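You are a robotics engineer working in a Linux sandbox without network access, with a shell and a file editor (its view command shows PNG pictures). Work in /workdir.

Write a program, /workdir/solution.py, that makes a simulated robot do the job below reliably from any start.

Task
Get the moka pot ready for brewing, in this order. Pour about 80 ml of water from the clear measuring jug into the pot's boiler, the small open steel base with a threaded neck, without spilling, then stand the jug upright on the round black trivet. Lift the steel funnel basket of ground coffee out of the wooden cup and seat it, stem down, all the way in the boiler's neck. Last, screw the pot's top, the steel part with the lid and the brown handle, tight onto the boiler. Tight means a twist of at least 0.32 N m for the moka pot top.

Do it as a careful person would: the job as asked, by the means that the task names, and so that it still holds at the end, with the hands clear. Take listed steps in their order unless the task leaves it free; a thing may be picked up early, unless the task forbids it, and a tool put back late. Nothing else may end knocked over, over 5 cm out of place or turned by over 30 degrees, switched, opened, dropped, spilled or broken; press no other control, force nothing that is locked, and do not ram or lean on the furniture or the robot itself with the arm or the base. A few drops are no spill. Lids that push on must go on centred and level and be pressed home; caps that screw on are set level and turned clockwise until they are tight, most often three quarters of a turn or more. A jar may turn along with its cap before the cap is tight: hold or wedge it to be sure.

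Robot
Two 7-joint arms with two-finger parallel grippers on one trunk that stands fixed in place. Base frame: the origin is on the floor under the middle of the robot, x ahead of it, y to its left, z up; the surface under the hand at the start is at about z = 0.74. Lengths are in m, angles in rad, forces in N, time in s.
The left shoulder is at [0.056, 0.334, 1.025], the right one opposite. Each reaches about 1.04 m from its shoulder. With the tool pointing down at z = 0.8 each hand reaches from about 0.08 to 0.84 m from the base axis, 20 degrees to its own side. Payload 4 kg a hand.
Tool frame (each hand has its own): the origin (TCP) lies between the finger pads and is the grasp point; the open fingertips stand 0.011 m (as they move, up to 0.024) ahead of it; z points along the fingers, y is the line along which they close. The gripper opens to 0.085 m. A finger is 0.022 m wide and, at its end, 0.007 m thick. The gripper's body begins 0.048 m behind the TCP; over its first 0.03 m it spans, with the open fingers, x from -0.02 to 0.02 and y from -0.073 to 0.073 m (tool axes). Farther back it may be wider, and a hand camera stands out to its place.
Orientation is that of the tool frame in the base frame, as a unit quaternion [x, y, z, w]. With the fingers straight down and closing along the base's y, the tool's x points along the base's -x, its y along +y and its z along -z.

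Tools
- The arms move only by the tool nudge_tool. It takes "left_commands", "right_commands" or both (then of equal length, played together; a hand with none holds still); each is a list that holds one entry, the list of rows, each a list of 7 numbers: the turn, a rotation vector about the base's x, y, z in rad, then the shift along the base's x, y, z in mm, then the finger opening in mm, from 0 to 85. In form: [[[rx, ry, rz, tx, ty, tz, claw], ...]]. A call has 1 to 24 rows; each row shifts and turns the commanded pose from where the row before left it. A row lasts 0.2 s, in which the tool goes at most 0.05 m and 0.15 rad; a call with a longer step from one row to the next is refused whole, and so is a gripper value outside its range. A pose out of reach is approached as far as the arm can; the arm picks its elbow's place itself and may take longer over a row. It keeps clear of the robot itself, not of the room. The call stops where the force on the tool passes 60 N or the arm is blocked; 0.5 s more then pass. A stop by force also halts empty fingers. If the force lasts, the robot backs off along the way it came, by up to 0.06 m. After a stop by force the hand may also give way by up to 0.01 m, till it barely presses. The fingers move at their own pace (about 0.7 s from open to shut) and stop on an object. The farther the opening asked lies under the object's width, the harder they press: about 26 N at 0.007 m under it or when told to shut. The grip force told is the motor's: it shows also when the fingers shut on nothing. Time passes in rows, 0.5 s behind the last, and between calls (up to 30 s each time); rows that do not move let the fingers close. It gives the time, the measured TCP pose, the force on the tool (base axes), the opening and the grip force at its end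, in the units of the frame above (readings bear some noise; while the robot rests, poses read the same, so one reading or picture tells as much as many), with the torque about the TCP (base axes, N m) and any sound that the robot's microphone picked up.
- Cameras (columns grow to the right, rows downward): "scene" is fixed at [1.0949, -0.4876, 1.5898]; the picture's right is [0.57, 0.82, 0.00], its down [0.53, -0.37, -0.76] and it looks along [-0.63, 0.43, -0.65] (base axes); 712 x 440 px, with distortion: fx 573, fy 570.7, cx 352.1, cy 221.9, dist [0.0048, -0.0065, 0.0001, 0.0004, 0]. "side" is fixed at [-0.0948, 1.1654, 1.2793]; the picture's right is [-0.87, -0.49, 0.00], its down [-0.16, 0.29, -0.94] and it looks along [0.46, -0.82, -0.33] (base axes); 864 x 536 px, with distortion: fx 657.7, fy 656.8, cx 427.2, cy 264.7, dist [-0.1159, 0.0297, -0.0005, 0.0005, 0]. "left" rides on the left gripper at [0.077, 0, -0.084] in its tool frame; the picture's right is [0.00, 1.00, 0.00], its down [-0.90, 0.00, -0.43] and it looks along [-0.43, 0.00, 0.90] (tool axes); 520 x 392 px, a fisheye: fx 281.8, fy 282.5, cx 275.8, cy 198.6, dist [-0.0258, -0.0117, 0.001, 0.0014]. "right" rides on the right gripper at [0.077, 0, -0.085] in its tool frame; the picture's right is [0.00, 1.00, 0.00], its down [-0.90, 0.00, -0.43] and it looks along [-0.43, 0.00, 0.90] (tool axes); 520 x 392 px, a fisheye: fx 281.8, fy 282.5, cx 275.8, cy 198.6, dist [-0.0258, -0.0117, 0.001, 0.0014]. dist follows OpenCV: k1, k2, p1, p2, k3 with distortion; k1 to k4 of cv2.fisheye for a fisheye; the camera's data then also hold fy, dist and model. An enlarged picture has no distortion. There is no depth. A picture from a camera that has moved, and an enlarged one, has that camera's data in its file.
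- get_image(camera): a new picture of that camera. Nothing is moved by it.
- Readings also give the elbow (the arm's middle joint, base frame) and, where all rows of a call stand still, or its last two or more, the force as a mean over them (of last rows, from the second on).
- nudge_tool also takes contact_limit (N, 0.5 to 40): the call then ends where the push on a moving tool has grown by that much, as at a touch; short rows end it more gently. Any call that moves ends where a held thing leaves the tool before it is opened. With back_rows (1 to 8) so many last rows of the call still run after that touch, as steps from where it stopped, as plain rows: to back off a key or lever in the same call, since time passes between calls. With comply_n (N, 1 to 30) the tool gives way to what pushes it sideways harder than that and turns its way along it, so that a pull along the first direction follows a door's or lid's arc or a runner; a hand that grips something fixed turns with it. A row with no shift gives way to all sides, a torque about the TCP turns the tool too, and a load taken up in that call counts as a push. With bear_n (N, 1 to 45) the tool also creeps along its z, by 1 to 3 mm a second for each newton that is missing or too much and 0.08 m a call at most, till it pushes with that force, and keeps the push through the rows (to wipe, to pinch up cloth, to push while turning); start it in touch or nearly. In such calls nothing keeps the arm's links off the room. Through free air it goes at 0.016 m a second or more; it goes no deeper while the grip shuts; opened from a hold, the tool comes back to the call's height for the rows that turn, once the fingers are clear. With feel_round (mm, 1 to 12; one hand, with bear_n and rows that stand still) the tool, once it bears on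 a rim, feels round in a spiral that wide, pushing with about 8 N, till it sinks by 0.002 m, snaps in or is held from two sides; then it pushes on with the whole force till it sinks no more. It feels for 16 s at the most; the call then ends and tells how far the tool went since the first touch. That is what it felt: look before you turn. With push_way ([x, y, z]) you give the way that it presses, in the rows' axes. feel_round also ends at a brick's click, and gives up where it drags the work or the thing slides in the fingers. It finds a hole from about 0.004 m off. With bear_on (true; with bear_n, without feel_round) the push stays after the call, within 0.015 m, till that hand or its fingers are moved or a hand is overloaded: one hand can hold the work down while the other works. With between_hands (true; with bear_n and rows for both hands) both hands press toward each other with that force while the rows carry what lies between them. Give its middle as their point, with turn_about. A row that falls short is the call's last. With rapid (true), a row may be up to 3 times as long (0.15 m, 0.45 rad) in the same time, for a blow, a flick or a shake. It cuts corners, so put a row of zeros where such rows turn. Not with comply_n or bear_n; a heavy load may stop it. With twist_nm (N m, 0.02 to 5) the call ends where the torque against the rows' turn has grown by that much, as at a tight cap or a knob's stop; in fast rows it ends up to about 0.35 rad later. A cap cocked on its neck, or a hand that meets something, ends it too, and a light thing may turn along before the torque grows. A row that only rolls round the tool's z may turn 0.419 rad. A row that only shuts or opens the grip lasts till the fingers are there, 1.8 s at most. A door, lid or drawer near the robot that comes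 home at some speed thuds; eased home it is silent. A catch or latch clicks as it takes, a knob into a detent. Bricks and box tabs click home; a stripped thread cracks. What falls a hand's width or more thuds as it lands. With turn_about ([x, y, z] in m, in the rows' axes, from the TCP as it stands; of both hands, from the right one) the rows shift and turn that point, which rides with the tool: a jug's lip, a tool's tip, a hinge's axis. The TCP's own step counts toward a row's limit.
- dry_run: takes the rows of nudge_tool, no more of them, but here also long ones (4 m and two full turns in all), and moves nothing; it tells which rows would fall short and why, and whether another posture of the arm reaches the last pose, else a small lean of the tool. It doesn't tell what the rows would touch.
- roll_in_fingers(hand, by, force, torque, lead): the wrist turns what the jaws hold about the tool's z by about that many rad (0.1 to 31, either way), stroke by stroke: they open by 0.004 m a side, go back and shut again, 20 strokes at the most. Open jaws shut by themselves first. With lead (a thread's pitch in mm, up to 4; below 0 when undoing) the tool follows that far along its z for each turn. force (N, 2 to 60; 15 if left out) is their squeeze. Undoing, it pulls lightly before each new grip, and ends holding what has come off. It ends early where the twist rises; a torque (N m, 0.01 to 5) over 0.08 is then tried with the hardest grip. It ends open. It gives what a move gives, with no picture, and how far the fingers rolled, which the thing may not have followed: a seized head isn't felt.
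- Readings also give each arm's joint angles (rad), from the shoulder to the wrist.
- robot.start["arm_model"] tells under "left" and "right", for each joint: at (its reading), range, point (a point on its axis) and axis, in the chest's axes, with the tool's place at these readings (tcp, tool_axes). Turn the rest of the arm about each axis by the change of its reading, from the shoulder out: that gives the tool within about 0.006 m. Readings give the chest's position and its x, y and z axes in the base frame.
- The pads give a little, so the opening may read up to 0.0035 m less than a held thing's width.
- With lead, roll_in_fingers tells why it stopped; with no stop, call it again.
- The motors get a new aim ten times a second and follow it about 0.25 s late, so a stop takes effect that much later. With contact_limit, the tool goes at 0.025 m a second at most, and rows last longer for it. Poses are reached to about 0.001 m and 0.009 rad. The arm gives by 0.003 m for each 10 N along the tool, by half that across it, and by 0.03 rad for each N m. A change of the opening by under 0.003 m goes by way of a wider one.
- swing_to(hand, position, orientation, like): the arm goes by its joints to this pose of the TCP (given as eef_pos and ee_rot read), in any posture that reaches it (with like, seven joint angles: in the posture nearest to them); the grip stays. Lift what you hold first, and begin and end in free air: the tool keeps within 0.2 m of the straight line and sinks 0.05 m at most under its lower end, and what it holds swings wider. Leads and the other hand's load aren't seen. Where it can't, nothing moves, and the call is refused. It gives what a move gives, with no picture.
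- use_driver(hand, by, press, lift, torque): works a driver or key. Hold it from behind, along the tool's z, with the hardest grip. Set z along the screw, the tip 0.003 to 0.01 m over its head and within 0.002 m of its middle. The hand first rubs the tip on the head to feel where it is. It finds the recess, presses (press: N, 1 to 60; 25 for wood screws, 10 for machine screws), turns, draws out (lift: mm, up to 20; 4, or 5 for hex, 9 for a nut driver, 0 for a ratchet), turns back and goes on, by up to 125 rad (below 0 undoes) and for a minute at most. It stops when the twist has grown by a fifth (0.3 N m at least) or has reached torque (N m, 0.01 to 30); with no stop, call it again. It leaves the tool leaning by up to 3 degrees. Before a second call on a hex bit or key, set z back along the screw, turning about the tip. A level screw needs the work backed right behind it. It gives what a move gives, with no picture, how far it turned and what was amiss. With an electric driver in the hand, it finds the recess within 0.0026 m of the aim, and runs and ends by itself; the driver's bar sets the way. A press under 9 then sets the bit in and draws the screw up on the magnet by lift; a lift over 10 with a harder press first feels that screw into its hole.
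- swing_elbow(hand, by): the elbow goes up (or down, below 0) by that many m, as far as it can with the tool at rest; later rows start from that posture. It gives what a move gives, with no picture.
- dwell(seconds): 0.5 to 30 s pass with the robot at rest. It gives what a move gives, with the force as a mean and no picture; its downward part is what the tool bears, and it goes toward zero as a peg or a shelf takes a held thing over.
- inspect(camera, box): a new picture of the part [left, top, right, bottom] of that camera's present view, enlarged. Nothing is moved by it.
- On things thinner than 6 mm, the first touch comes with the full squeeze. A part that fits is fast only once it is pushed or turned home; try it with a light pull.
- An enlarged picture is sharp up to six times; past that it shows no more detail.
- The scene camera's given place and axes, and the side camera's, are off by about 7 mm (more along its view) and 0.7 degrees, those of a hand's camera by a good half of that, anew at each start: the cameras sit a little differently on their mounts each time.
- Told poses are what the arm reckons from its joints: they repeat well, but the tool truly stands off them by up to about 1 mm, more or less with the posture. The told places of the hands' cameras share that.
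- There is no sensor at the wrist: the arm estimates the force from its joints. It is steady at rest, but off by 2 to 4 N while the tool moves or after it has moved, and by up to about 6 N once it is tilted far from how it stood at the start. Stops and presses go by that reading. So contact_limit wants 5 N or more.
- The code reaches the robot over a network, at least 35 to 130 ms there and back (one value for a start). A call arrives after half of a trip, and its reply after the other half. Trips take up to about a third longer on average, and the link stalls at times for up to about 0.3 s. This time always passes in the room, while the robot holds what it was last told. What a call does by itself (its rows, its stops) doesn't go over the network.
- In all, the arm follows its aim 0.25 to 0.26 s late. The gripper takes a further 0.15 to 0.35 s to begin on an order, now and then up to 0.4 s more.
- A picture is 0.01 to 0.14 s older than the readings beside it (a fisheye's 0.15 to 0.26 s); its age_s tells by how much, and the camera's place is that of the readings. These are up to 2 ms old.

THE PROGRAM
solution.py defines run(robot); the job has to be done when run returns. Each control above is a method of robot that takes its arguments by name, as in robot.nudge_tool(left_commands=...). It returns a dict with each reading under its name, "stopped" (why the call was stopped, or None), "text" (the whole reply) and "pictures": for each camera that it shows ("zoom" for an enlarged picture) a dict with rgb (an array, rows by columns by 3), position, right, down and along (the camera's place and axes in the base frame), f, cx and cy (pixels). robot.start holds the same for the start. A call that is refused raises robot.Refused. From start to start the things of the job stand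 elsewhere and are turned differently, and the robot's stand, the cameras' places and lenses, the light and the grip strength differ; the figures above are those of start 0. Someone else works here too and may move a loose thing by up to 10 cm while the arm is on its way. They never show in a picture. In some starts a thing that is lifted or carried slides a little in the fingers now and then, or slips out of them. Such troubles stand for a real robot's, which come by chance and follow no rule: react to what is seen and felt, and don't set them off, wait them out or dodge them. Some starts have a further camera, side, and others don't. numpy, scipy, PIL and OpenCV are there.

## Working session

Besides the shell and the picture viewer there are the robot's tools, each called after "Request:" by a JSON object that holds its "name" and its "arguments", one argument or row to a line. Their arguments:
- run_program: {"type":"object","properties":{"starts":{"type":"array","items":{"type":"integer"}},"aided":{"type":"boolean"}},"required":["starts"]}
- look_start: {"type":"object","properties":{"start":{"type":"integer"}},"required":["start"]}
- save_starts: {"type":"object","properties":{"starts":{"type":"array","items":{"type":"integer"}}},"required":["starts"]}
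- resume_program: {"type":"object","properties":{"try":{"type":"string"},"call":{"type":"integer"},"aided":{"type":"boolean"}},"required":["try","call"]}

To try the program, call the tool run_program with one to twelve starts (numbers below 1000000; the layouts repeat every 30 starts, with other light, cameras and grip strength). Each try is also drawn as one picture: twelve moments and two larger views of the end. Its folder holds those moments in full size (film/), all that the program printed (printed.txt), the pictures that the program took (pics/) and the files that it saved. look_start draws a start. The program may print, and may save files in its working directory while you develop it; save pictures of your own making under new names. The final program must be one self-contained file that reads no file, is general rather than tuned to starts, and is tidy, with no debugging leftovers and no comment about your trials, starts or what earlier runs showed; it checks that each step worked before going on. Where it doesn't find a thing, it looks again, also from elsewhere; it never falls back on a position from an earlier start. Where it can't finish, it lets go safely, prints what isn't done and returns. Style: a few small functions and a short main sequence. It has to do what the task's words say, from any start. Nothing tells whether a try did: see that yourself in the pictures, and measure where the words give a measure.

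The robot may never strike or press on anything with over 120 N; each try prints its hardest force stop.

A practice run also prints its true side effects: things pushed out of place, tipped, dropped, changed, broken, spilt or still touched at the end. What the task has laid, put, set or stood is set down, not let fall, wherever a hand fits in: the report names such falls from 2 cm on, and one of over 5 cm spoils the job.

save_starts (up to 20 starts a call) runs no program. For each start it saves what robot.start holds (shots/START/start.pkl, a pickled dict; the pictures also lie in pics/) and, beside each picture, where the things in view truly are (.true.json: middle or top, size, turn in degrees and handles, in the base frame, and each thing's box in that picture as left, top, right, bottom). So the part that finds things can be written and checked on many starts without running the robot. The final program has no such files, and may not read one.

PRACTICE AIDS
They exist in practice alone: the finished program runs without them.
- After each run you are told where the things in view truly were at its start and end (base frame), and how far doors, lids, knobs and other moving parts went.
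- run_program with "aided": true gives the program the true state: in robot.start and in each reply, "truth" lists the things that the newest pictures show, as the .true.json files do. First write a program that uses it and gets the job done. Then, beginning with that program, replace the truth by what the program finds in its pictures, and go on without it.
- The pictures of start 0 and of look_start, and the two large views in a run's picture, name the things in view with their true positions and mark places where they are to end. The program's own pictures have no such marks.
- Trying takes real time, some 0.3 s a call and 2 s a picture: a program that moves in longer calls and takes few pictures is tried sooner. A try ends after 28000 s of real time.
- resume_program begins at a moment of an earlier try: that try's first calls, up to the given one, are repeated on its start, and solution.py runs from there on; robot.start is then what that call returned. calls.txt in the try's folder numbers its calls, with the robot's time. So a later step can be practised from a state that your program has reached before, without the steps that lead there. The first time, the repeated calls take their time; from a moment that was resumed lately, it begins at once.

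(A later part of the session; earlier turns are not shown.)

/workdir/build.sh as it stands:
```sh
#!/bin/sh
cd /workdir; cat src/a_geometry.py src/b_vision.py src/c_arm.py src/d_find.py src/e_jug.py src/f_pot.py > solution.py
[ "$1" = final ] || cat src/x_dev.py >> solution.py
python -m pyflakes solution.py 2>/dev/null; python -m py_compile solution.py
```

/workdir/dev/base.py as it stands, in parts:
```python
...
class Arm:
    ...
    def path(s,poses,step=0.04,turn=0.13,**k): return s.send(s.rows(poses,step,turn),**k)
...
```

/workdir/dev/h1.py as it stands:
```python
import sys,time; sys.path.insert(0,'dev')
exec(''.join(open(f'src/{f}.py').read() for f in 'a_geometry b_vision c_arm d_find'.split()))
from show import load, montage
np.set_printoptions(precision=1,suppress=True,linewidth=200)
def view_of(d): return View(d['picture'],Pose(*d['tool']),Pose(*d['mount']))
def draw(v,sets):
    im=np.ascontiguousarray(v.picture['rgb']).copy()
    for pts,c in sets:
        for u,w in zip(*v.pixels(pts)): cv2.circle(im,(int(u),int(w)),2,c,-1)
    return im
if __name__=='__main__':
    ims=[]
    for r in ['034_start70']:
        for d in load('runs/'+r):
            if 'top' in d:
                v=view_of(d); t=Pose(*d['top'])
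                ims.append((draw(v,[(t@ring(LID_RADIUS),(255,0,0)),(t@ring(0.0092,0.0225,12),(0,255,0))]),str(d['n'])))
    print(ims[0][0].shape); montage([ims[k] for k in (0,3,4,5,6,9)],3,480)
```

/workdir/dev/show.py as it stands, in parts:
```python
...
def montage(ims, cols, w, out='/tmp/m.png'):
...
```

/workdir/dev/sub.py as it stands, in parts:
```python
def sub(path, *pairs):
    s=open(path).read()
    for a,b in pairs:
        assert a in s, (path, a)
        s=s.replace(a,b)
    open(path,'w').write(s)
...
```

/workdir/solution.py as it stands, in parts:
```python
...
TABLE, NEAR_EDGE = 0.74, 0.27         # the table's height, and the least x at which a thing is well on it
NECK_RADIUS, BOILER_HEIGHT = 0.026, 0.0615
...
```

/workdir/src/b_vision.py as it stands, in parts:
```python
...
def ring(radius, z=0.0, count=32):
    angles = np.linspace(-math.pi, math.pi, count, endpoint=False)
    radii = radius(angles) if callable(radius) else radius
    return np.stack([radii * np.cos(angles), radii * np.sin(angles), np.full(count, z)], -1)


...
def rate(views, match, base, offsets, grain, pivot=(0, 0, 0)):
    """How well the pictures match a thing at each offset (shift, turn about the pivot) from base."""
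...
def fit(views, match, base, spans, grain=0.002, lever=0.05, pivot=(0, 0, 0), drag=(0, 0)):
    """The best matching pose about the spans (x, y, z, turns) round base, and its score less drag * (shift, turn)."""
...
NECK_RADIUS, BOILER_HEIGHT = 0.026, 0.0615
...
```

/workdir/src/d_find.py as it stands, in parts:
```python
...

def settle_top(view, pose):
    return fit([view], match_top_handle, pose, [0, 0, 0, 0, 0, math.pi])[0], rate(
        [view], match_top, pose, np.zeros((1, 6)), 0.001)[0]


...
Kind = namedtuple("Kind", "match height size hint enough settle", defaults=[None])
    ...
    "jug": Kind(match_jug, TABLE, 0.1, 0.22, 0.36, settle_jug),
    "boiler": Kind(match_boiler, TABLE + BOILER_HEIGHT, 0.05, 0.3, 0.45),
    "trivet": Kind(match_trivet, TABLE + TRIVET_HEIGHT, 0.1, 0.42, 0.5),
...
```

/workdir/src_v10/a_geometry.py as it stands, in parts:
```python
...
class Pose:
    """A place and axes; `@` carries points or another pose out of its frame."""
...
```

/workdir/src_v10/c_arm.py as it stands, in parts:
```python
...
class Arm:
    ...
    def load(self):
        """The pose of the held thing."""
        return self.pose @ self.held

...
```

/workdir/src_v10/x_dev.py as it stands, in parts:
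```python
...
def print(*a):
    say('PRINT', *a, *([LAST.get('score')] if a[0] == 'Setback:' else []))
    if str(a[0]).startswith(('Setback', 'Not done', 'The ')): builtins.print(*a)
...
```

```bash
cd /workdir && cat src/a_geometry.py src/c_arm.py && sed -n 1,121p src/b_vision.py
```

```text
import math
from collections import namedtuple
from functools import partial
from itertools import product

import cv2
import numpy as np
from scipy.optimize import least_squares
from scipy.spatial.transform import Rotation

UP = np.array([0.0, 0.0, 1.0])
deg = math.radians
norm = np.linalg.norm


class Setback(Exception):
    """A step did not work out."""


# ---------------------------------------------------------------- geometry

def spin(vector):
    return Rotation.from_rotvec(vector).as_matrix()


def wrap(angle):
    return (angle + math.pi) % math.tau - math.pi


def heading(azimuth):
    return np.array([math.cos(azimuth), math.sin(azimuth), 0.0])


def bearing(vector):
    return math.atan2(vector[1], vector[0])


def at_height(point, z):
    return np.array([point[0], point[1], z])


def nearby(*distances):
    """Level shifts: none, and by each distance in eight ways."""
    return [np.zeros(3)] + [far * heading(way * math.pi / 4) for far in distances for way in range(8)]


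def tipped(azimuth, tilt=0.0):
    """Axes of an upright thing that faces the azimuth and is tipped forward."""
    return spin(UP * azimuth) @ spin([0, tilt, 0])


def pointing(azimuth, lean=0.0):
    """Tool axes: camera side toward the azimuth, fingers leaning that way from straight down."""
    return tipped(azimuth, -lean) @ np.diag([1.0, -1.0, -1.0])


class Pose:
    """A place and axes; `@` carries points or another pose out of its frame."""

    def __init__(self, p=(0, 0, 0), R=np.eye(3)):
        self.p, self.R = np.array(p, float), np.array(R, float)

    def __matmul__(self, other):
        if isinstance(other, Pose):
            return Pose(self @ other.p, self.R @ other.R)
        return np.asarray(other, float) @ self.R.T + self.p

    def __add__(self, shift):
        return Pose(self.p + shift, self.R)

    def tilt(self):
        return math.acos(np.clip(self.R[2, 2], -1, 1))

    def upright(self, place):
        """An upright pose at the place that faces the same way."""
        return Pose(place, tipped(bearing(self.R[:, 0])))

    def inverse(self):
        return Pose(-self.p @ self.R, self.R.T)

    @staticmethod
    def putting(own_point, place, R):
        """The pose with axes R that has its own point at the place."""
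        return Pose(place - R @ np.asarray(own_point, float), R)


# ---------------------------------------------------------------- arms

UPPER_ARM, FOREARM, HAND = 0.421, 0.314, 0.31
INWARD, WRIST_RANGES, WRIST_SPAN = 1.65, (3.05, 2.04, 3.05), (0.26, 0.725)
CRUISE, SWING_FLOOR = 1.02, 0.975
PINCH_WIDTHS = {"handle": (0.016, 0.028), "jug": (0.003, 0.025), "funnel": (0.049, 0.061), "top": (0.076, 0.088)}
BALLS = {                                    # what moves, covered by balls: x, y, z, radius in its own frame
    "hand": [[0, -0.04, 0.005, 0.015], [0, 0.04, 0.005, 0.015], [0, -0.045, -0.04, 0.025], [0, 0.045, -0.04, 0.025],
             [-0.01, 0, -0.1, 0.05], [0.08, 0, -0.1, 0.025], [0, 0, -0.2, 0.05], [0, 0, -0.31, 0.06]],
    "jug": [[0, 0, 0.05, 0.058], [0, 0, 0.11, 0.061], [0.055, 0, 0.135, 0.02], [0.03, 0, 0.016, 0.028],
            [-0.088, 0, 0.05, 0.014], [-0.088, 0, 0.125, 0.014]],
    "funnel": [[0, 0, -0.01, 0.03], [0, 0, -0.05, 0.008]],
    "top": [[0, 0, -0.015, 0.046], [0, 0, -0.068, 0.038], [0.062, 0, -0.03, 0.028]],
}
TRUNK = [[0, 0, 2, 0.06], [0.06, 0.33, 1.2, 0.08], [0.06, -0.33, 1.2, 0.08]]      # x, y, top, radius


class Arm:
    def __init__(self, robot, side):
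        self.robot, self.side = robot, side
        self.sign = 1 if side == "right" else -1
        self.shoulder = np.array([0.056, -0.334 * self.sign, 1.025])
        self.opening, self.mount, self.failed = 85.0, Pose(), []
        self.wrist_flipped = False                   # whether slanting poses are to be taken with the wrist bent back
        self.holding, self.held = None, Pose()       # the name of what it holds, and that thing's pose in the tool
        self.read(robot.start)
        self.lens = View(robot.start["pictures"][side], self.pose)

    def read(self, reply):
        def get(name):
            return np.array(reply[f"{self.side}_{name}"], float)
        self.pose = Pose(get("eef_pos"), Rotation.from_quat(get("ee_rot")).as_matrix())
        self.force, self.torque, self.elbow = get("wrist_force"), get("ft_torque"), get("elbow")
        self.joints = get("joint angles") * np.resize([self.sign, 1], 7)      # counted as the right arm's are
        self.width, self.roll = float(get("grip_width")), self.joints[6]

    def call(self, tool, **arguments):
        reply = getattr(self.robot, tool)(**arguments)
        if self.side + "_eef_pos" in reply:
            self.read(reply)
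        return reply

    def commands(self, rows):
        return {self.side + "_commands": [[[*map(float, row), self.opening] for row in rows]]}

    def send(self, rows, **limits):
        """Play rows of turn and shift; returns why they were stopped, or None."""
        for first in range(0, len(rows), 24):
            stopped = self.call("nudge_tool", **self.commands(rows[first:first + 24]), **limits)["stopped"]
            if stopped and "left the tool" in stopped:
                self.check_grip()
                raise Setback("the work has slipped")
            if stopped:
                return stopped

    def move(self, *poses, step=0.04, turn=0.13, **limits):
        """Go through the poses and settle; returns why the move was stopped, or None."""
        return self.send(rows_through([self.pose, *poses], step, turn) + [np.zeros(6)], **limits)

    def go(self, *poses, **pace):
        """A move that has to arrive."""
        stopped = self.move(*poses, **pace)
        if not stopped and apart(self.pose, poses[-1]) > 0.003:
            stopped = self.move(poses[-1], **pace)
        if stopped or apart(self.pose, poses[-1]) > 0.01:
            self.give_up(poses[-1], stopped or "out of reach")

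    def give_up(self, goal, why):
        self.failed.append(goal)
        raise Setback(f"the {self.side} hand does not get where it should ({why})")

    def has_failed(self, goal):
        return any(apart(goal, other) < 0.06 for other in self.failed)

    def route(self, goal, floor, bow=0.0):
        """Poses that cross over toward the goal at the floor height, as far as the reach allows, bowed to the left."""
        def raised(pose):
            higher = [pose + UP * lift for lift in np.arange(floor - pose.p[2], 0, -0.01)]
            return next((high for high in higher if self.strain(high) < max(0.95, self.strain(pose))), pose)
        start, end = raised(self.pose), raised(goal)
        (lean0, twist0), (lean1, twist1) = lean_and_twist(start), lean_and_twist(end)
        upright = max(norm(lean0), norm(lean1)) < deg(35)
        about = upright * (self.plane(end) + self.roll_at(end) - self.plane(start) - self.roll)
        turn, shift = about + wrap(twist1 - twist0 - about), end.p - start.p
        return [Pose(start.p + shift * u + 4 * u * (1 - u) * bow * np.cross(UP, shift),
                     pointing(twist0 + turn * u) @ spin(lean0 + (lean1 - lean0) * u)) for u in np.linspace(0, 1, 13)]

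    def fly(self, goal, floor=CRUISE, bow=0.0, **pace):
        """Rise to the floor height, cross over, and come down to the goal."""
        way = self.route(goal, floor, bow)[::2]
        if not self.holding and min(way[0].p[2], way[-1].p[2]) > SWING_FLOOR and self.swing(way[0], way[-1]):
            return self.go(goal, **pace) if apart(self.pose, goal) > 0.003 else None
        trial = self.commands(rows_through([self.pose, *way, goal], 1, 1))
        if not self.has_failed(goal) and "fall short" in self.call("dry_run", **trial)["text"]:
            self.give_up(goal, "the way is out of reach")
        self.go(*way, goal, **pace)
        sunk = self.shoulder[2] + UPPER_ARM * math.cos(self.posture(goal)[1]) - self.elbow[2]
        if sunk > 0.02:
            self.call("swing_elbow", hand=self.side, by=float(min(sunk, 0.3)))

    def swing(self, start, end):
        """Cross by the joints, which leaves the elbow up; says whether the robot would."""
        if apart(self.pose, start) > 0.003:
            self.move(start)
        like = self.posture(end) * np.resize([self.sign, 1], 7)
        try:
            self.call("swing_to", hand=self.side, position=end.p.tolist(), like=like.tolist(),
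                      orientation=Rotation.from_matrix(end.R).as_quat().tolist())
        except self.robot.Refused:
            return False
        return True

    def rest(self):
        """Go out of the way, to where the camera overlooks this side of the table."""
        self.fly(Pose([0.36, -0.6 * self.sign, 1.18], pointing(deg(20) * self.sign, deg(22))), floor=1.15)

    def grip(self, millimetres):
        self.opening = float(millimetres)
        self.send([np.zeros(6)])

    def shut_on(self, name, pose, middle=(0, 0, 0)):
        """Pinch the thing at the pose, which draws the middle of its pinched part between the fingers."""
        self.grip(max(0, 1000 * PINCH_WIDTHS[name][0] - 4))      # the full squeeze, but no snap if the thing slips
        self.holding, self.held = name, self.pose.inverse() @ pose
        self.held.p[1] -= (self.held @ middle)[1]
        self.check_grip()

    def check_grip(self):
        name = self.holding
        if name and not PINCH_WIDTHS[name][0] < self.width < PINCH_WIDTHS[name][1]:
            self.holding = None
            raise Setback(f"the {name} is not in the fingers")

    def let_go(self, opening, *retreat):
        self.grip(opening)
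        self.holding = None
        self.move(*retreat, step=0.015)

    def load(self):
        """The pose of the held thing."""
        return self.pose @ self.held

    def placing(self, pose):
        """The tool pose that gives the held thing this pose."""
        return pose @ self.held.inverse()

    def look(self, target=None, size=None):
        """The hand camera's whole view, or an enlarged one of a ball round the target."""
        if target is None:
            return View(self.call("get_image", camera=self.side)["pictures"][self.side], self.pose, self.mount)
        own, corner = self.pose.inverse() @ target, np.array(self.lens.layers.shape[1::-1]) - 1
        half = np.clip(self.lens.picture["f"] * size / norm(own - EYE), 20, corner.min() / 2)
        middle = np.clip(self.lens.pixels(self.lens.tool @ own), half, corner - half)
        reply = self.call("inspect", camera=self.side, box=[int(edge) for edge in (*middle - half, *middle + half)])
        return View(reply["pictures"]["zoom"], self.pose, self.mount)

    def plane(self, pose):
        return bearing(wrist(pose) - self.shoulder)

    def posture(self, pose):
        """The joint angles, counted as the right arm's are, that give a tool pose with the elbow up."""
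        span = wrist(pose) - self.shoulder
        elbow = math.acos(np.clip((span @ span - UPPER_ARM ** 2 - FOREARM ** 2) / (2 * UPPER_ARM * FOREARM), -1, 1))
        shoulder = (math.acos(span[2] / norm(span))
                    - math.atan2(FOREARM * math.sin(elbow), UPPER_ARM + FOREARM * math.cos(elbow)))
        hand = tipped(bearing(span), shoulder + elbow).T @ pose.R
        rough = wrap(lean_and_twist(pose)[1] - bearing(span))
        if self.wrist_flipped and pose.R[2, 2] > -0.8:
            side, rough = -1, 0
        else:
            side = math.copysign(1, math.cos(bearing(hand[2]) - rough))
        return np.array([bearing(span), shoulder, 0, elbow, -bearing(side * hand[:, 2]),
                         side * math.acos(np.clip(hand[2, 2], -1, 1)), rough + wrap(bearing(side * hand[2]) - rough)])

    def roll_at(self, pose):
        return self.posture(pose)[6]

    def strain(self, pose):
        """How near a tool pose comes to the arm's limits, with the elbow up: 1 is at them."""
        joints, span = self.posture(pose), norm(wrist(pose) - self.shoulder)
        return max(self.sign * joints[0] / INWARD, *np.abs(joints[4:]) / WRIST_RANGES,
                   abs(2 * span - sum(WRIST_SPAN)) / np.ptp(WRIST_SPAN))

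    def burden(self, poses, pillars=()):
        """A cost of tool poses for nearing the arm's limits or bringing the hand near the pillars."""
        strain = max(map(self.strain, poses))
        return (0.2 * strain + (max(0, strain - 0.75) / 0.2) ** 2 + 1.5 * any(map(self.has_failed, poses))
                + crowding(poses, BALLS["hand"], [*pillars, *TRUNK]))


def wrist(pose):
    return pose.p - HAND * pose.R[:, 2]


def apart(one, other):
    """The distance of two poses, a radian counting as 0.2 m."""
    return max(norm(one.p - other.p), 0.2 * Rotation.from_matrix(one.R.T @ other.R).magnitude())


def rows_through(poses, step, turn):
    rows = []
    for last, pose in zip(poses, poses[1:]):
        shift, rotation = pose.p - last.p, Rotation.from_matrix(pose.R @ last.R.T).as_rotvec()
        count = max(1, math.ceil(max(norm(shift) / step, norm(rotation) / turn)))
        rows += [np.r_[rotation, shift * 1000] / count] * count
    return rows


def lean_and_twist(pose):
    """A tool pose as its lean from straight down (a rotation vector in its own axes) and its azimuth."""
    axis = np.cross(-UP, pose.R[:, 2])
    lean = axis / (norm(axis) + 1e-12) * math.atan2(norm(axis), -pose.R[2, 2])
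    return lean @ pose.R, bearing(spin(-lean) @ pose.R[:, 0])


def crowding(poses, balls, pillars, total=max):
    """A cost for balls (x, y, z, radius), carried by the poses, that come near pillars (x, y, top, radius)."""
    if not len(pillars):
        return 0.0
    balls, pillars = np.array(balls), np.array(pillars)
    offsets = np.array([pose @ balls[:, :3] for pose in poses])[:, :, None] - pillars[:, :3]
    beside = np.maximum(norm(offsets[..., :2], axis=-1) - pillars[:, 3], 0)
    gaps = (np.hypot(beside, np.maximum(offsets[..., 2], 0)) - balls[:, 3:]).min(axis=(1, 2))
    return total((np.maximum(0, 0.03 - gaps) / 0.015) ** 2)


def viewpoint(target, distance, R, sight=GAZE):
    """The tool pose with axes R from which the camera has the target along the given line of sight."""
    return Pose.putting(EYE + distance * np.asarray(sight), target, R)


# ---------------------------------------------------------------- pictures

EYE = np.array([0.077, 0.0, -0.0845])       # a hand camera's place and line of sight, tool frame
GAZE = np.array([-0.4307, 0.0, 0.9025])
DROOP = math.atan2(-GAZE[0], GAZE[2])


class View:
    """A hand camera's picture as brightness and warmth (red against blue), read at points in space."""

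    def __init__(self, picture, tool, mount=Pose()):
        axes = np.array([picture["right"], picture["down"], picture["along"]]).T
        self.picture, self.tool = picture, tool
        self.told = tool.inverse() @ Pose(picture["position"], Rotation.from_matrix(axes).as_matrix())
        self.pose = tool @ self.told @ mount
        rgb = picture["rgb"].astype(np.float32) + 6
        self.layers = np.dstack([np.log(rgb.mean(2)), (rgb[..., 0] - rgb[..., 2]) / rgb.sum(2)])

    def pixels(self, points):
        lens = self.picture
        x, y, z = np.moveaxis((self.pose.inverse() @ points).astype(np.float32), -1, 0)
        if lens.get("model") == "fisheye":
            off = np.hypot(x, y) + 1e-9
            angle = np.arctan2(off, z)
            scale = angle * np.polyval([*lens["dist"][::-1], 1], angle ** 2) / off
        else:
            scale = 1 / np.maximum(z, 1e-3)
        return lens["cx"] + lens["f"] * x * scale, lens["cy"] + lens.get("fy", lens["f"]) * y * scale

    def reader(self, near, grain):
        """A function from points to (brightness, warmth), smoothed to the grain; NaN outside."""
        layers = cv2.GaussianBlur(self.layers, (0, 0),
                                  max(0.3, 0.4 * grain * self.picture["f"] / norm(near - self.pose.p)))

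        def read(points):
            u, v = (np.atleast_2d(a).astype(np.float32) for a in self.pixels(points))
            return np.moveaxis(cv2.remap(layers, u, v, cv2.INTER_LINEAR, borderValue=(np.nan, np.nan)), -1, 0)
        return read


def ring(radius, z=0.0, count=32):
    angles = np.linspace(-math.pi, math.pi, count, endpoint=False)
    radii = radius(angles) if callable(radius) else radius
    return np.stack([radii * np.cos(angles), radii * np.sin(angles), np.full(count, z)], -1)


def sure(lead, scale):
    """How clearly, from -1 to 1, the leads of each candidate are above zero."""
    return np.nan_to_num(np.tanh(lead / scale)).mean(-1)


def rate(views, match, base, offsets, grain, pivot=(0, 0, 0)):
    """How well the pictures match a thing at each offset (shift, turn about the pivot) from base."""
    scores = np.zeros(len(offsets))
    for view in views:
        read = view.reader(base.p, grain)
        for first in range(0, len(offsets), 4000):
            part = offsets[first:first + 4000]
            turns = (base.R @ spin(part[:, 3:])).transpose(0, 2, 1)
            places = (base @ (part[:, :3] + pivot))[:, None]
            scores[first:first + 4000] += match(lambda points: read((points - pivot) @ turns + places), grain)
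    return scores / len(views)


def lattice(counts, steps):
    axes = [np.arange(-count, count + 1) * step for count, step in zip(counts, steps)]
    return np.stack(np.meshgrid(*axes, indexing="ij"), -1).reshape(-1, 6)


def fit(views, match, base, spans, grain=0.002, lever=0.05, pivot=(0, 0, 0), drag=(0, 0)):
    """The best matching pose about the spans (x, y, z, turns) round base, and its score less drag * (shift, turn)."""
    spans, best, pivot = np.array(spans, float), np.zeros(6), np.array(pivot, float)
    units = np.array([1, 1, 1, 1 / lever, 1 / lever, 1 / lever])
    counts, step = np.ceil(spans / (grain * units)), grain
    for _ in range(12):
        offsets = best + lattice(counts, step * units)
        scores = (rate(views, match, base, offsets, max(step, 0.0006), pivot)
                  - norm(offsets.reshape(-1, 2, 3), axis=2) @ drag)
        moved, best = np.abs((offsets[scores.argmax()] - best) / units).max(), offsets[scores.argmax()]
        if moved < (counts.max() - 0.5) * step:
            step /= 2
        if step < 0.0001:
            break
        counts = (spans > 0) * 2
    return base @ Pose.putting(pivot, best[:3] + pivot, spin(best[3:])), scores.max()


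def true_mount(views, necks):
    """How a camera sits off its told pose, from where it saw the boiler's neck in several views."""
    rays = [view.pose.inverse() @ neck for view, neck in zip(views, necks)]

    def misfit(guess):
        mount, neck = Pose(guess[:3], spin(guess[3:6])), [*guess[6:], TABLE + BOILER_HEIGHT]
        misses = [np.cross((view.tool @ view.told @ mount).inverse() @ neck, ray / norm(ray))
                  for view, ray in zip(views, rays)]
        return np.r_[np.ravel(misses) / 0.0005, guess[:3] / 0.003, guess[3:6] / 0.006]
    result = least_squares(misfit, np.r_[np.zeros(6), necks[0][:2]], x_scale=0.001)
    return Pose(result.x[:3], spin(result.x[3:6])), np.abs(result.fun[:-6]).max() * 0.0005


# ---------------------------------------------------------------- the things and how they look
# Each match takes `see` (points in the thing's frame -> brightness, warmth) and the grain in metres.

TABLE, NEAR_EDGE = 0.74, 0.27         # the table's height, and the least x at which a thing is well on it
NECK_RADIUS, BOILER_HEIGHT = 0.026, 0.0615
TRIVET_RADIUS, TRIVET_HEIGHT = 0.072, 0.014
LID_RADIUS, LID_HEIGHT = 0.0408, 0.092
FLANGE_RADII = (0.0244, 0.0274)
CUP_RADIUS, CUP_HEIGHT = 0.035, 0.076
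STANDING = Pose([0.011, 0, 0.012], tipped(0, deg(13)))      # the funnel's flange from the cup's mouth: on the rim,
LYING = Pose([0.0165, 0, -0.0065], tipped(0, deg(54)))      # and fallen over inside
JUG_HEIGHT = 0.145
WATER_RADIUS = 0.034


def match_neck(see, grain):
    """The boiler's bright rim round its darker inside; origin in the middle of the rim."""
    return sure(see(ring(NECK_RADIUS + grain))[0] - see(ring(NECK_RADIUS - grain))[0], 0.9)
```

```bash
cd /workdir && ./build.sh && cat > dev/p2.py <<'EOF'
from h1 import *
import pickle
from multiprocessing import Pool
res=pickle.load(open('/tmp/boilers.pkl','rb'))
def one(i):
    r=res[i]
    v=view_of(r['d']); p,s=fit([v],match_boiler,Pose([*r['xy'],0.8015]),[0.02,0.02,0,0,0,0])
    n=rate([v],match_neck,p,np.zeros((1,6)),0.0006)[0]
    return s,n
if __name__=='__main__':
    out=Pool(4).map(one,range(len(res)))
    for name,sel in (('real dry',lambda r:r['real'] and not r['wet']),('real wet R',lambda r:r['real'] and r['wet'] and r['side']=='r'),('real wet L',lambda r:r['real'] and r['wet'] and r['side']=='l'),('false',lambda r:not r['real'])):
        S=np.array([o for o,r in zip(out,res) if sel(r)])
        print(name,len(S)); 
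        if len(S):
            o=np.argsort(S[:,0]); 
            print('  low ',[(round(a,2),round(b,2)) for a,b in S[o][:14].tolist()]); print('  high',[(round(a,2),round(b,2)) for a,b in S[o][-14:].tolist()])
EOF
cd /workdir && PYTHONPATH=dev:. python dev/p2.py
```

```text
Traceback (most recent call last):
  File "/workdir/dev/p2.py", line 1, in <module>
    from h1 import *
  File "/workdir/dev/h1.py", line 2, in <module>
    exec(''.join(open(f'src/{f}.py').read() for f in 'a_geometry b_vision c_arm d_find'.split()))
    ~~~~^^^^^^^^^^^^^^^^^^^^^^^^^^^^^^^^^^^^^^^^^^^^^^^^^^^^^^^^^^^^^^^^^^^^^^^^^^^^^^^^^^^^^^^^^
  File "<string>", line 6, in <module>
ModuleNotFoundError: No module named 'cv2'
```

```bash
cd /workdir && echo $PYTHONPATH && python dev/p2.py
```

```text
real dry 249
  low  [(0.47, 0.56), (0.53, 0.57), (0.53, 0.57), (0.53, 0.54), (0.55, 0.58), (0.55, 0.61), (0.56, 0.6), (0.56, 0.61), (0.57, 0.61), (0.57, 0.5), (0.57, 0.62), (0.57, 0.59), (0.57, 0.59), (0.57, 0.6)]
  high [(0.81, 0.83), (0.81, 0.8), (0.81, 0.73), (0.81, 0.85), (0.81, 0.76), (0.82, 0.78), (0.82, 0.85), (0.82, 0.84), (0.82, 0.87), (0.83, 0.88), (0.83, 0.83), (0.83, 0.83), (0.84, 0.84), (0.86, 0.83)]
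real wet R 60
  low  [(0.34, 0.08), (0.34, 0.08), (0.35, 0.11), (0.35, 0.09), (0.36, 0.08), (0.36, 0.1), (0.36, 0.1), (0.37, 0.09), (0.38, 0.05), (0.39, 0.04), (0.43, 0.66), (0.44, 0.66), (0.47, 0.71), (0.47, 0.54)]
  high [(0.53, 0.65), (0.53, 0.79), (0.54, 0.72), (0.54, 0.76), (0.54, 0.74), (0.54, 0.72), (0.54, 0.75), (0.54, 0.72), (0.55, 0.7), (0.55, 0.72), (0.55, 0.71), (0.55, 0.74), (0.59, 0.7), (0.61, 0.64)]
real wet L 1
  low  [(0.57, 0.65)]
  high [(0.57, 0.65)]
false 53
  low  [(0.18, 0.11), (0.18, 0.08), (0.18, 0.08), (0.19, 0.08), (0.19, 0.08), (0.19, 0.08), (0.19, 0.07), (0.2, 0.09), (0.21, 0.07), (0.22, 0.06), (0.22, 0.14), (0.22, 0.06), (0.22, 0.1), (0.22, 0.16)]
  high [(0.34, 0.07), (0.34, 0.07), (0.34, 0.08), (0.34, 0.04), (0.34, 0.05), (0.35, 0.09), (0.35, 0.05), (0.35, 0.07), (0.35, 0.16), (0.36, 0.15), (0.36, 0.02), (0.37, 0.04), (0.39, 0.32), (0.42, 0.34)]
```

```bash
cd /workdir && cat > dev/p3.py <<'EOF'
from h1 import *
import pickle
from multiprocessing import Pool
res=pickle.load(open('/tmp/boilers.pkl','rb'))
def one(i):
    r=res[i]
    v=view_of(r['d']); p,s=fit([v],match_boiler,Pose([*r['xy'],0.8015]),[0.02,0.02,0,0,0,0])
    n=rate([v],match_neck,p,np.zeros((1,6)),0.0006)[0]
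    return s,n,p.p
if __name__=='__main__':
    out=Pool(4).map(one,range(len(res)))
    ims=[]
    for (s,n,p),r in sorted(zip(out,res),key=lambda x:x[0][0]+x[0][1]):
        m=(s+n)/2
        if (r['real'] and m<0.53) or (not r['real'] and m>0.26):
            print(r['run'],r['n'],r['side'],'real' if r['real'] else 'false','wet' if r['wet'] else 'dry',r['ok'],round(s,2),round(n,2),round(m,2))
            v=view_of(r['d']); ims.append((draw(v,[(Pose(p)@ring(NECK_RADIUS),(255,0,0))]),f"{r['run']} {r['n']} {m:.2f}"))
    montage(ims,6,220)
EOF
python dev/p3.py; cat dev/h1.py
```

```text
068_start1038 56 r real wet False 0.34 0.08 0.21
068_start1038 157 r real wet False 0.38 0.05 0.21
068_start1038 125 r real wet False 0.34 0.08 0.21
068_start1038 22 r real wet False 0.39 0.04 0.22
068_start1038 20 r real wet False 0.36 0.08 0.22
068_start1038 90 r real wet False 0.35 0.09 0.22
068_start1038 54 r real wet False 0.37 0.09 0.23
068_start1038 123 r real wet False 0.36 0.1 0.23
068_start1038 88 r real wet False 0.36 0.1 0.23
068_start1038 159 r real wet True 0.35 0.11 0.23
063_start423 5 r false dry False 0.39 0.32 0.36
057_start303 4 r false dry False 0.42 0.34 0.38
068_start1038 33 r real wet True 0.48 0.53 0.51
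068_start1038 102 r real wet True 0.48 0.54 0.51
068_start1038 136 r real wet True 0.47 0.54 0.51
068_start1038 67 r real wet True 0.48 0.54 0.51
062_start406 4 r real dry True 0.47 0.56 0.52
import sys,time; sys.path.insert(0,'dev')
exec(''.join(open(f'src/{f}.py').read() for f in 'a_geometry b_vision c_arm d_find'.split()))
from show import load, montage
np.set_printoptions(precision=1,suppress=True,linewidth=200)
def view_of(d): return View(d['picture'],Pose(*d['tool']),Pose(*d['mount']))
def draw(v,sets):
    im=np.ascontiguousarray(v.picture['rgb']).copy()
    for pts,c in sets:
        for u,w in zip(*v.pixels(pts)): cv2.circle(im,(int(u),int(w)),2,c,-1)
    return im
if __name__=='__main__':
    ims=[]
    for r in ['034_start70']:
        for d in load('runs/'+r):
            if 'top' in d:
                v=view_of(d); t=Pose(*d['top'])
                ims.append((draw(v,[(t@ring(LID_RADIUS),(255,0,0)),(t@ring(0.0092,0.0225,12),(0,255,0))]),str(d['n'])))
    print(ims[0][0].shape); montage([ims[k] for k in (0,3,4,5,6,9)],3,480)
```

View /tmp/m.png

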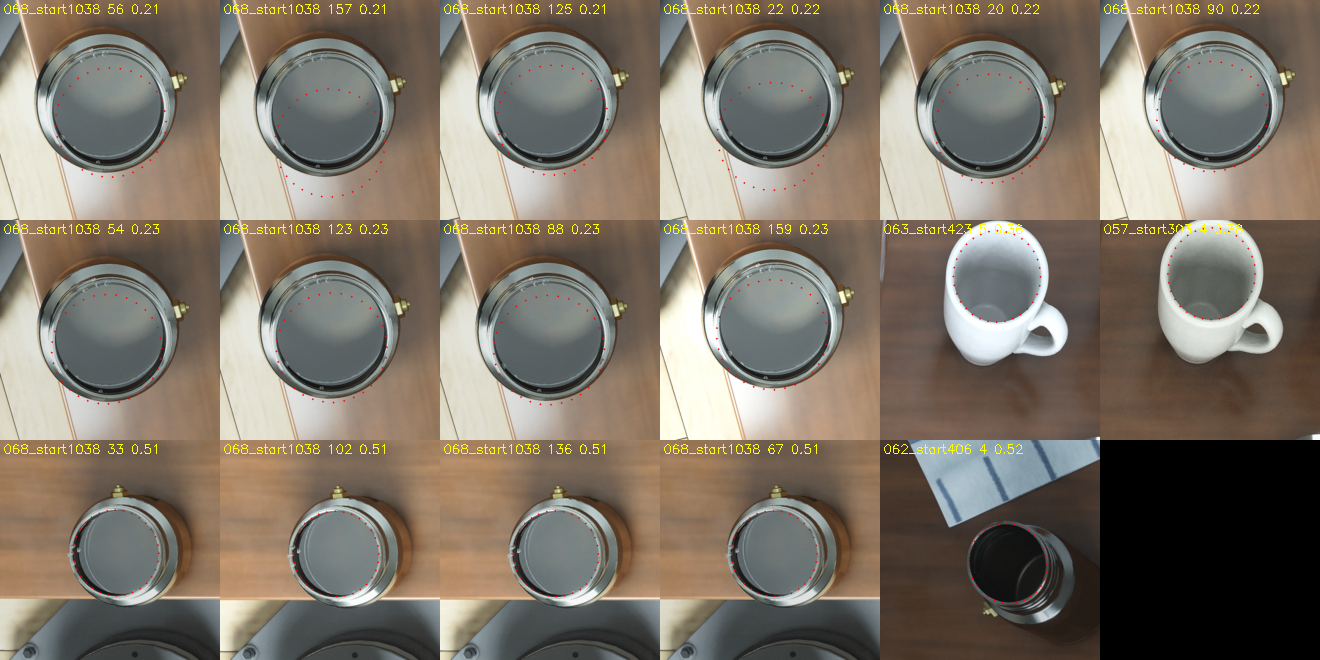

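```bash
cd /workdir && python - <<'EOF'
import sys; sys.path.insert(0,'dev')
from sub import sub
sub('src/d_find.py',
('''def settle_top(view, pose):
    return fit([view], match_top_handle, pose, [0, 0, 0, 0, 0, math.pi])[0], rate(
        [view], match_top, pose, np.zeros((1, 6)), 0.001)[0]
''','''def settle_boiler(view, pose):
    """From near, the neck counts for more than what lies round it, which a held thing may hide."""
    return pose, np.mean([rate([view], match, pose, np.zeros((1, 6)), 0.0006) for match in (match_boiler, match_neck)])


def settle_top(view, pose):
    turned, _ = fit([view], match_top_handle, pose, [0, 0, 0, 0, 0, math.pi])
    return turned, rate([view], match_top, pose, np.zeros((1, 6)), 0.001)[0]
'''),
('''Kind(match_boiler, TABLE + BOILER_HEIGHT, 0.05, 0.3, 0.45),''','''Kind(match_boiler, TABLE + BOILER_HEIGHT, 0.05, 0.3, 0.44, settle_boiler),'''))
EOF
./build.sh final && awk 'length>120' solution.py && wc -l solution.py && cp solution.py solution_final_v3.py && diff solution.py solution_final_v2.py
```

```text
1403 solution.py
264c264
<     """A steel flange round mostly brown grounds; origin in the middle of the flange."""
---
>     """A steel flange round brown grounds; origin in the middle of the flange."""
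270c270
<     return np.minimum(edges, 0.5 + sure(grounds[1] - inner[1] - 0.08, 0.05))
---
>     return np.minimum(edges, sure(grounds[1] - inner[1] - 0.08, 0.05))
548,552d547
< def settle_boiler(view, pose):
<     """From near, the neck counts for more than what lies round it, which a held thing may hide."""
<     return pose, np.mean([rate([view], match, pose, np.zeros((1, 6)), 0.0006) for match in (match_boiler, match_neck)])
< 
< 
554,555c549,550
<     turned, _ = fit([view], match_top_handle, pose, [0, 0, 0, 0, 0, math.pi])
<     return turned, rate([view], match_top, pose, np.zeros((1, 6)), 0.001)[0]
---
>     return fit([view], match_top_handle, pose, [0, 0, 0, 0, 0, math.pi])[0], rate(
>         [view], match_top, pose, np.zeros((1, 6)), 0.001)[0]
567c562
<     "boiler": Kind(match_boiler, TABLE + BOILER_HEIGHT, 0.05, 0.3, 0.44, settle_boiler),
---
>     "boiler": Kind(match_boiler, TABLE + BOILER_HEIGHT, 0.05, 0.3, 0.45),
569c564
<     "funnel": Kind(match_funnel, TABLE + 0.088, 0.055, 0.3, 0.6, settle_funnel),
---
>     "funnel": Kind(match_funnel, TABLE + 0.088, 0.055, 0.18, 0.5, settle_funnel),
1158c1153
<             return bench.note("boiler", Pose(place), KINDS["funnel"]._replace(enough=0.5, settle=None))
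---
>             return bench.note("boiler", Pose(place), KINDS["funnel"]._replace(settle=None))
```

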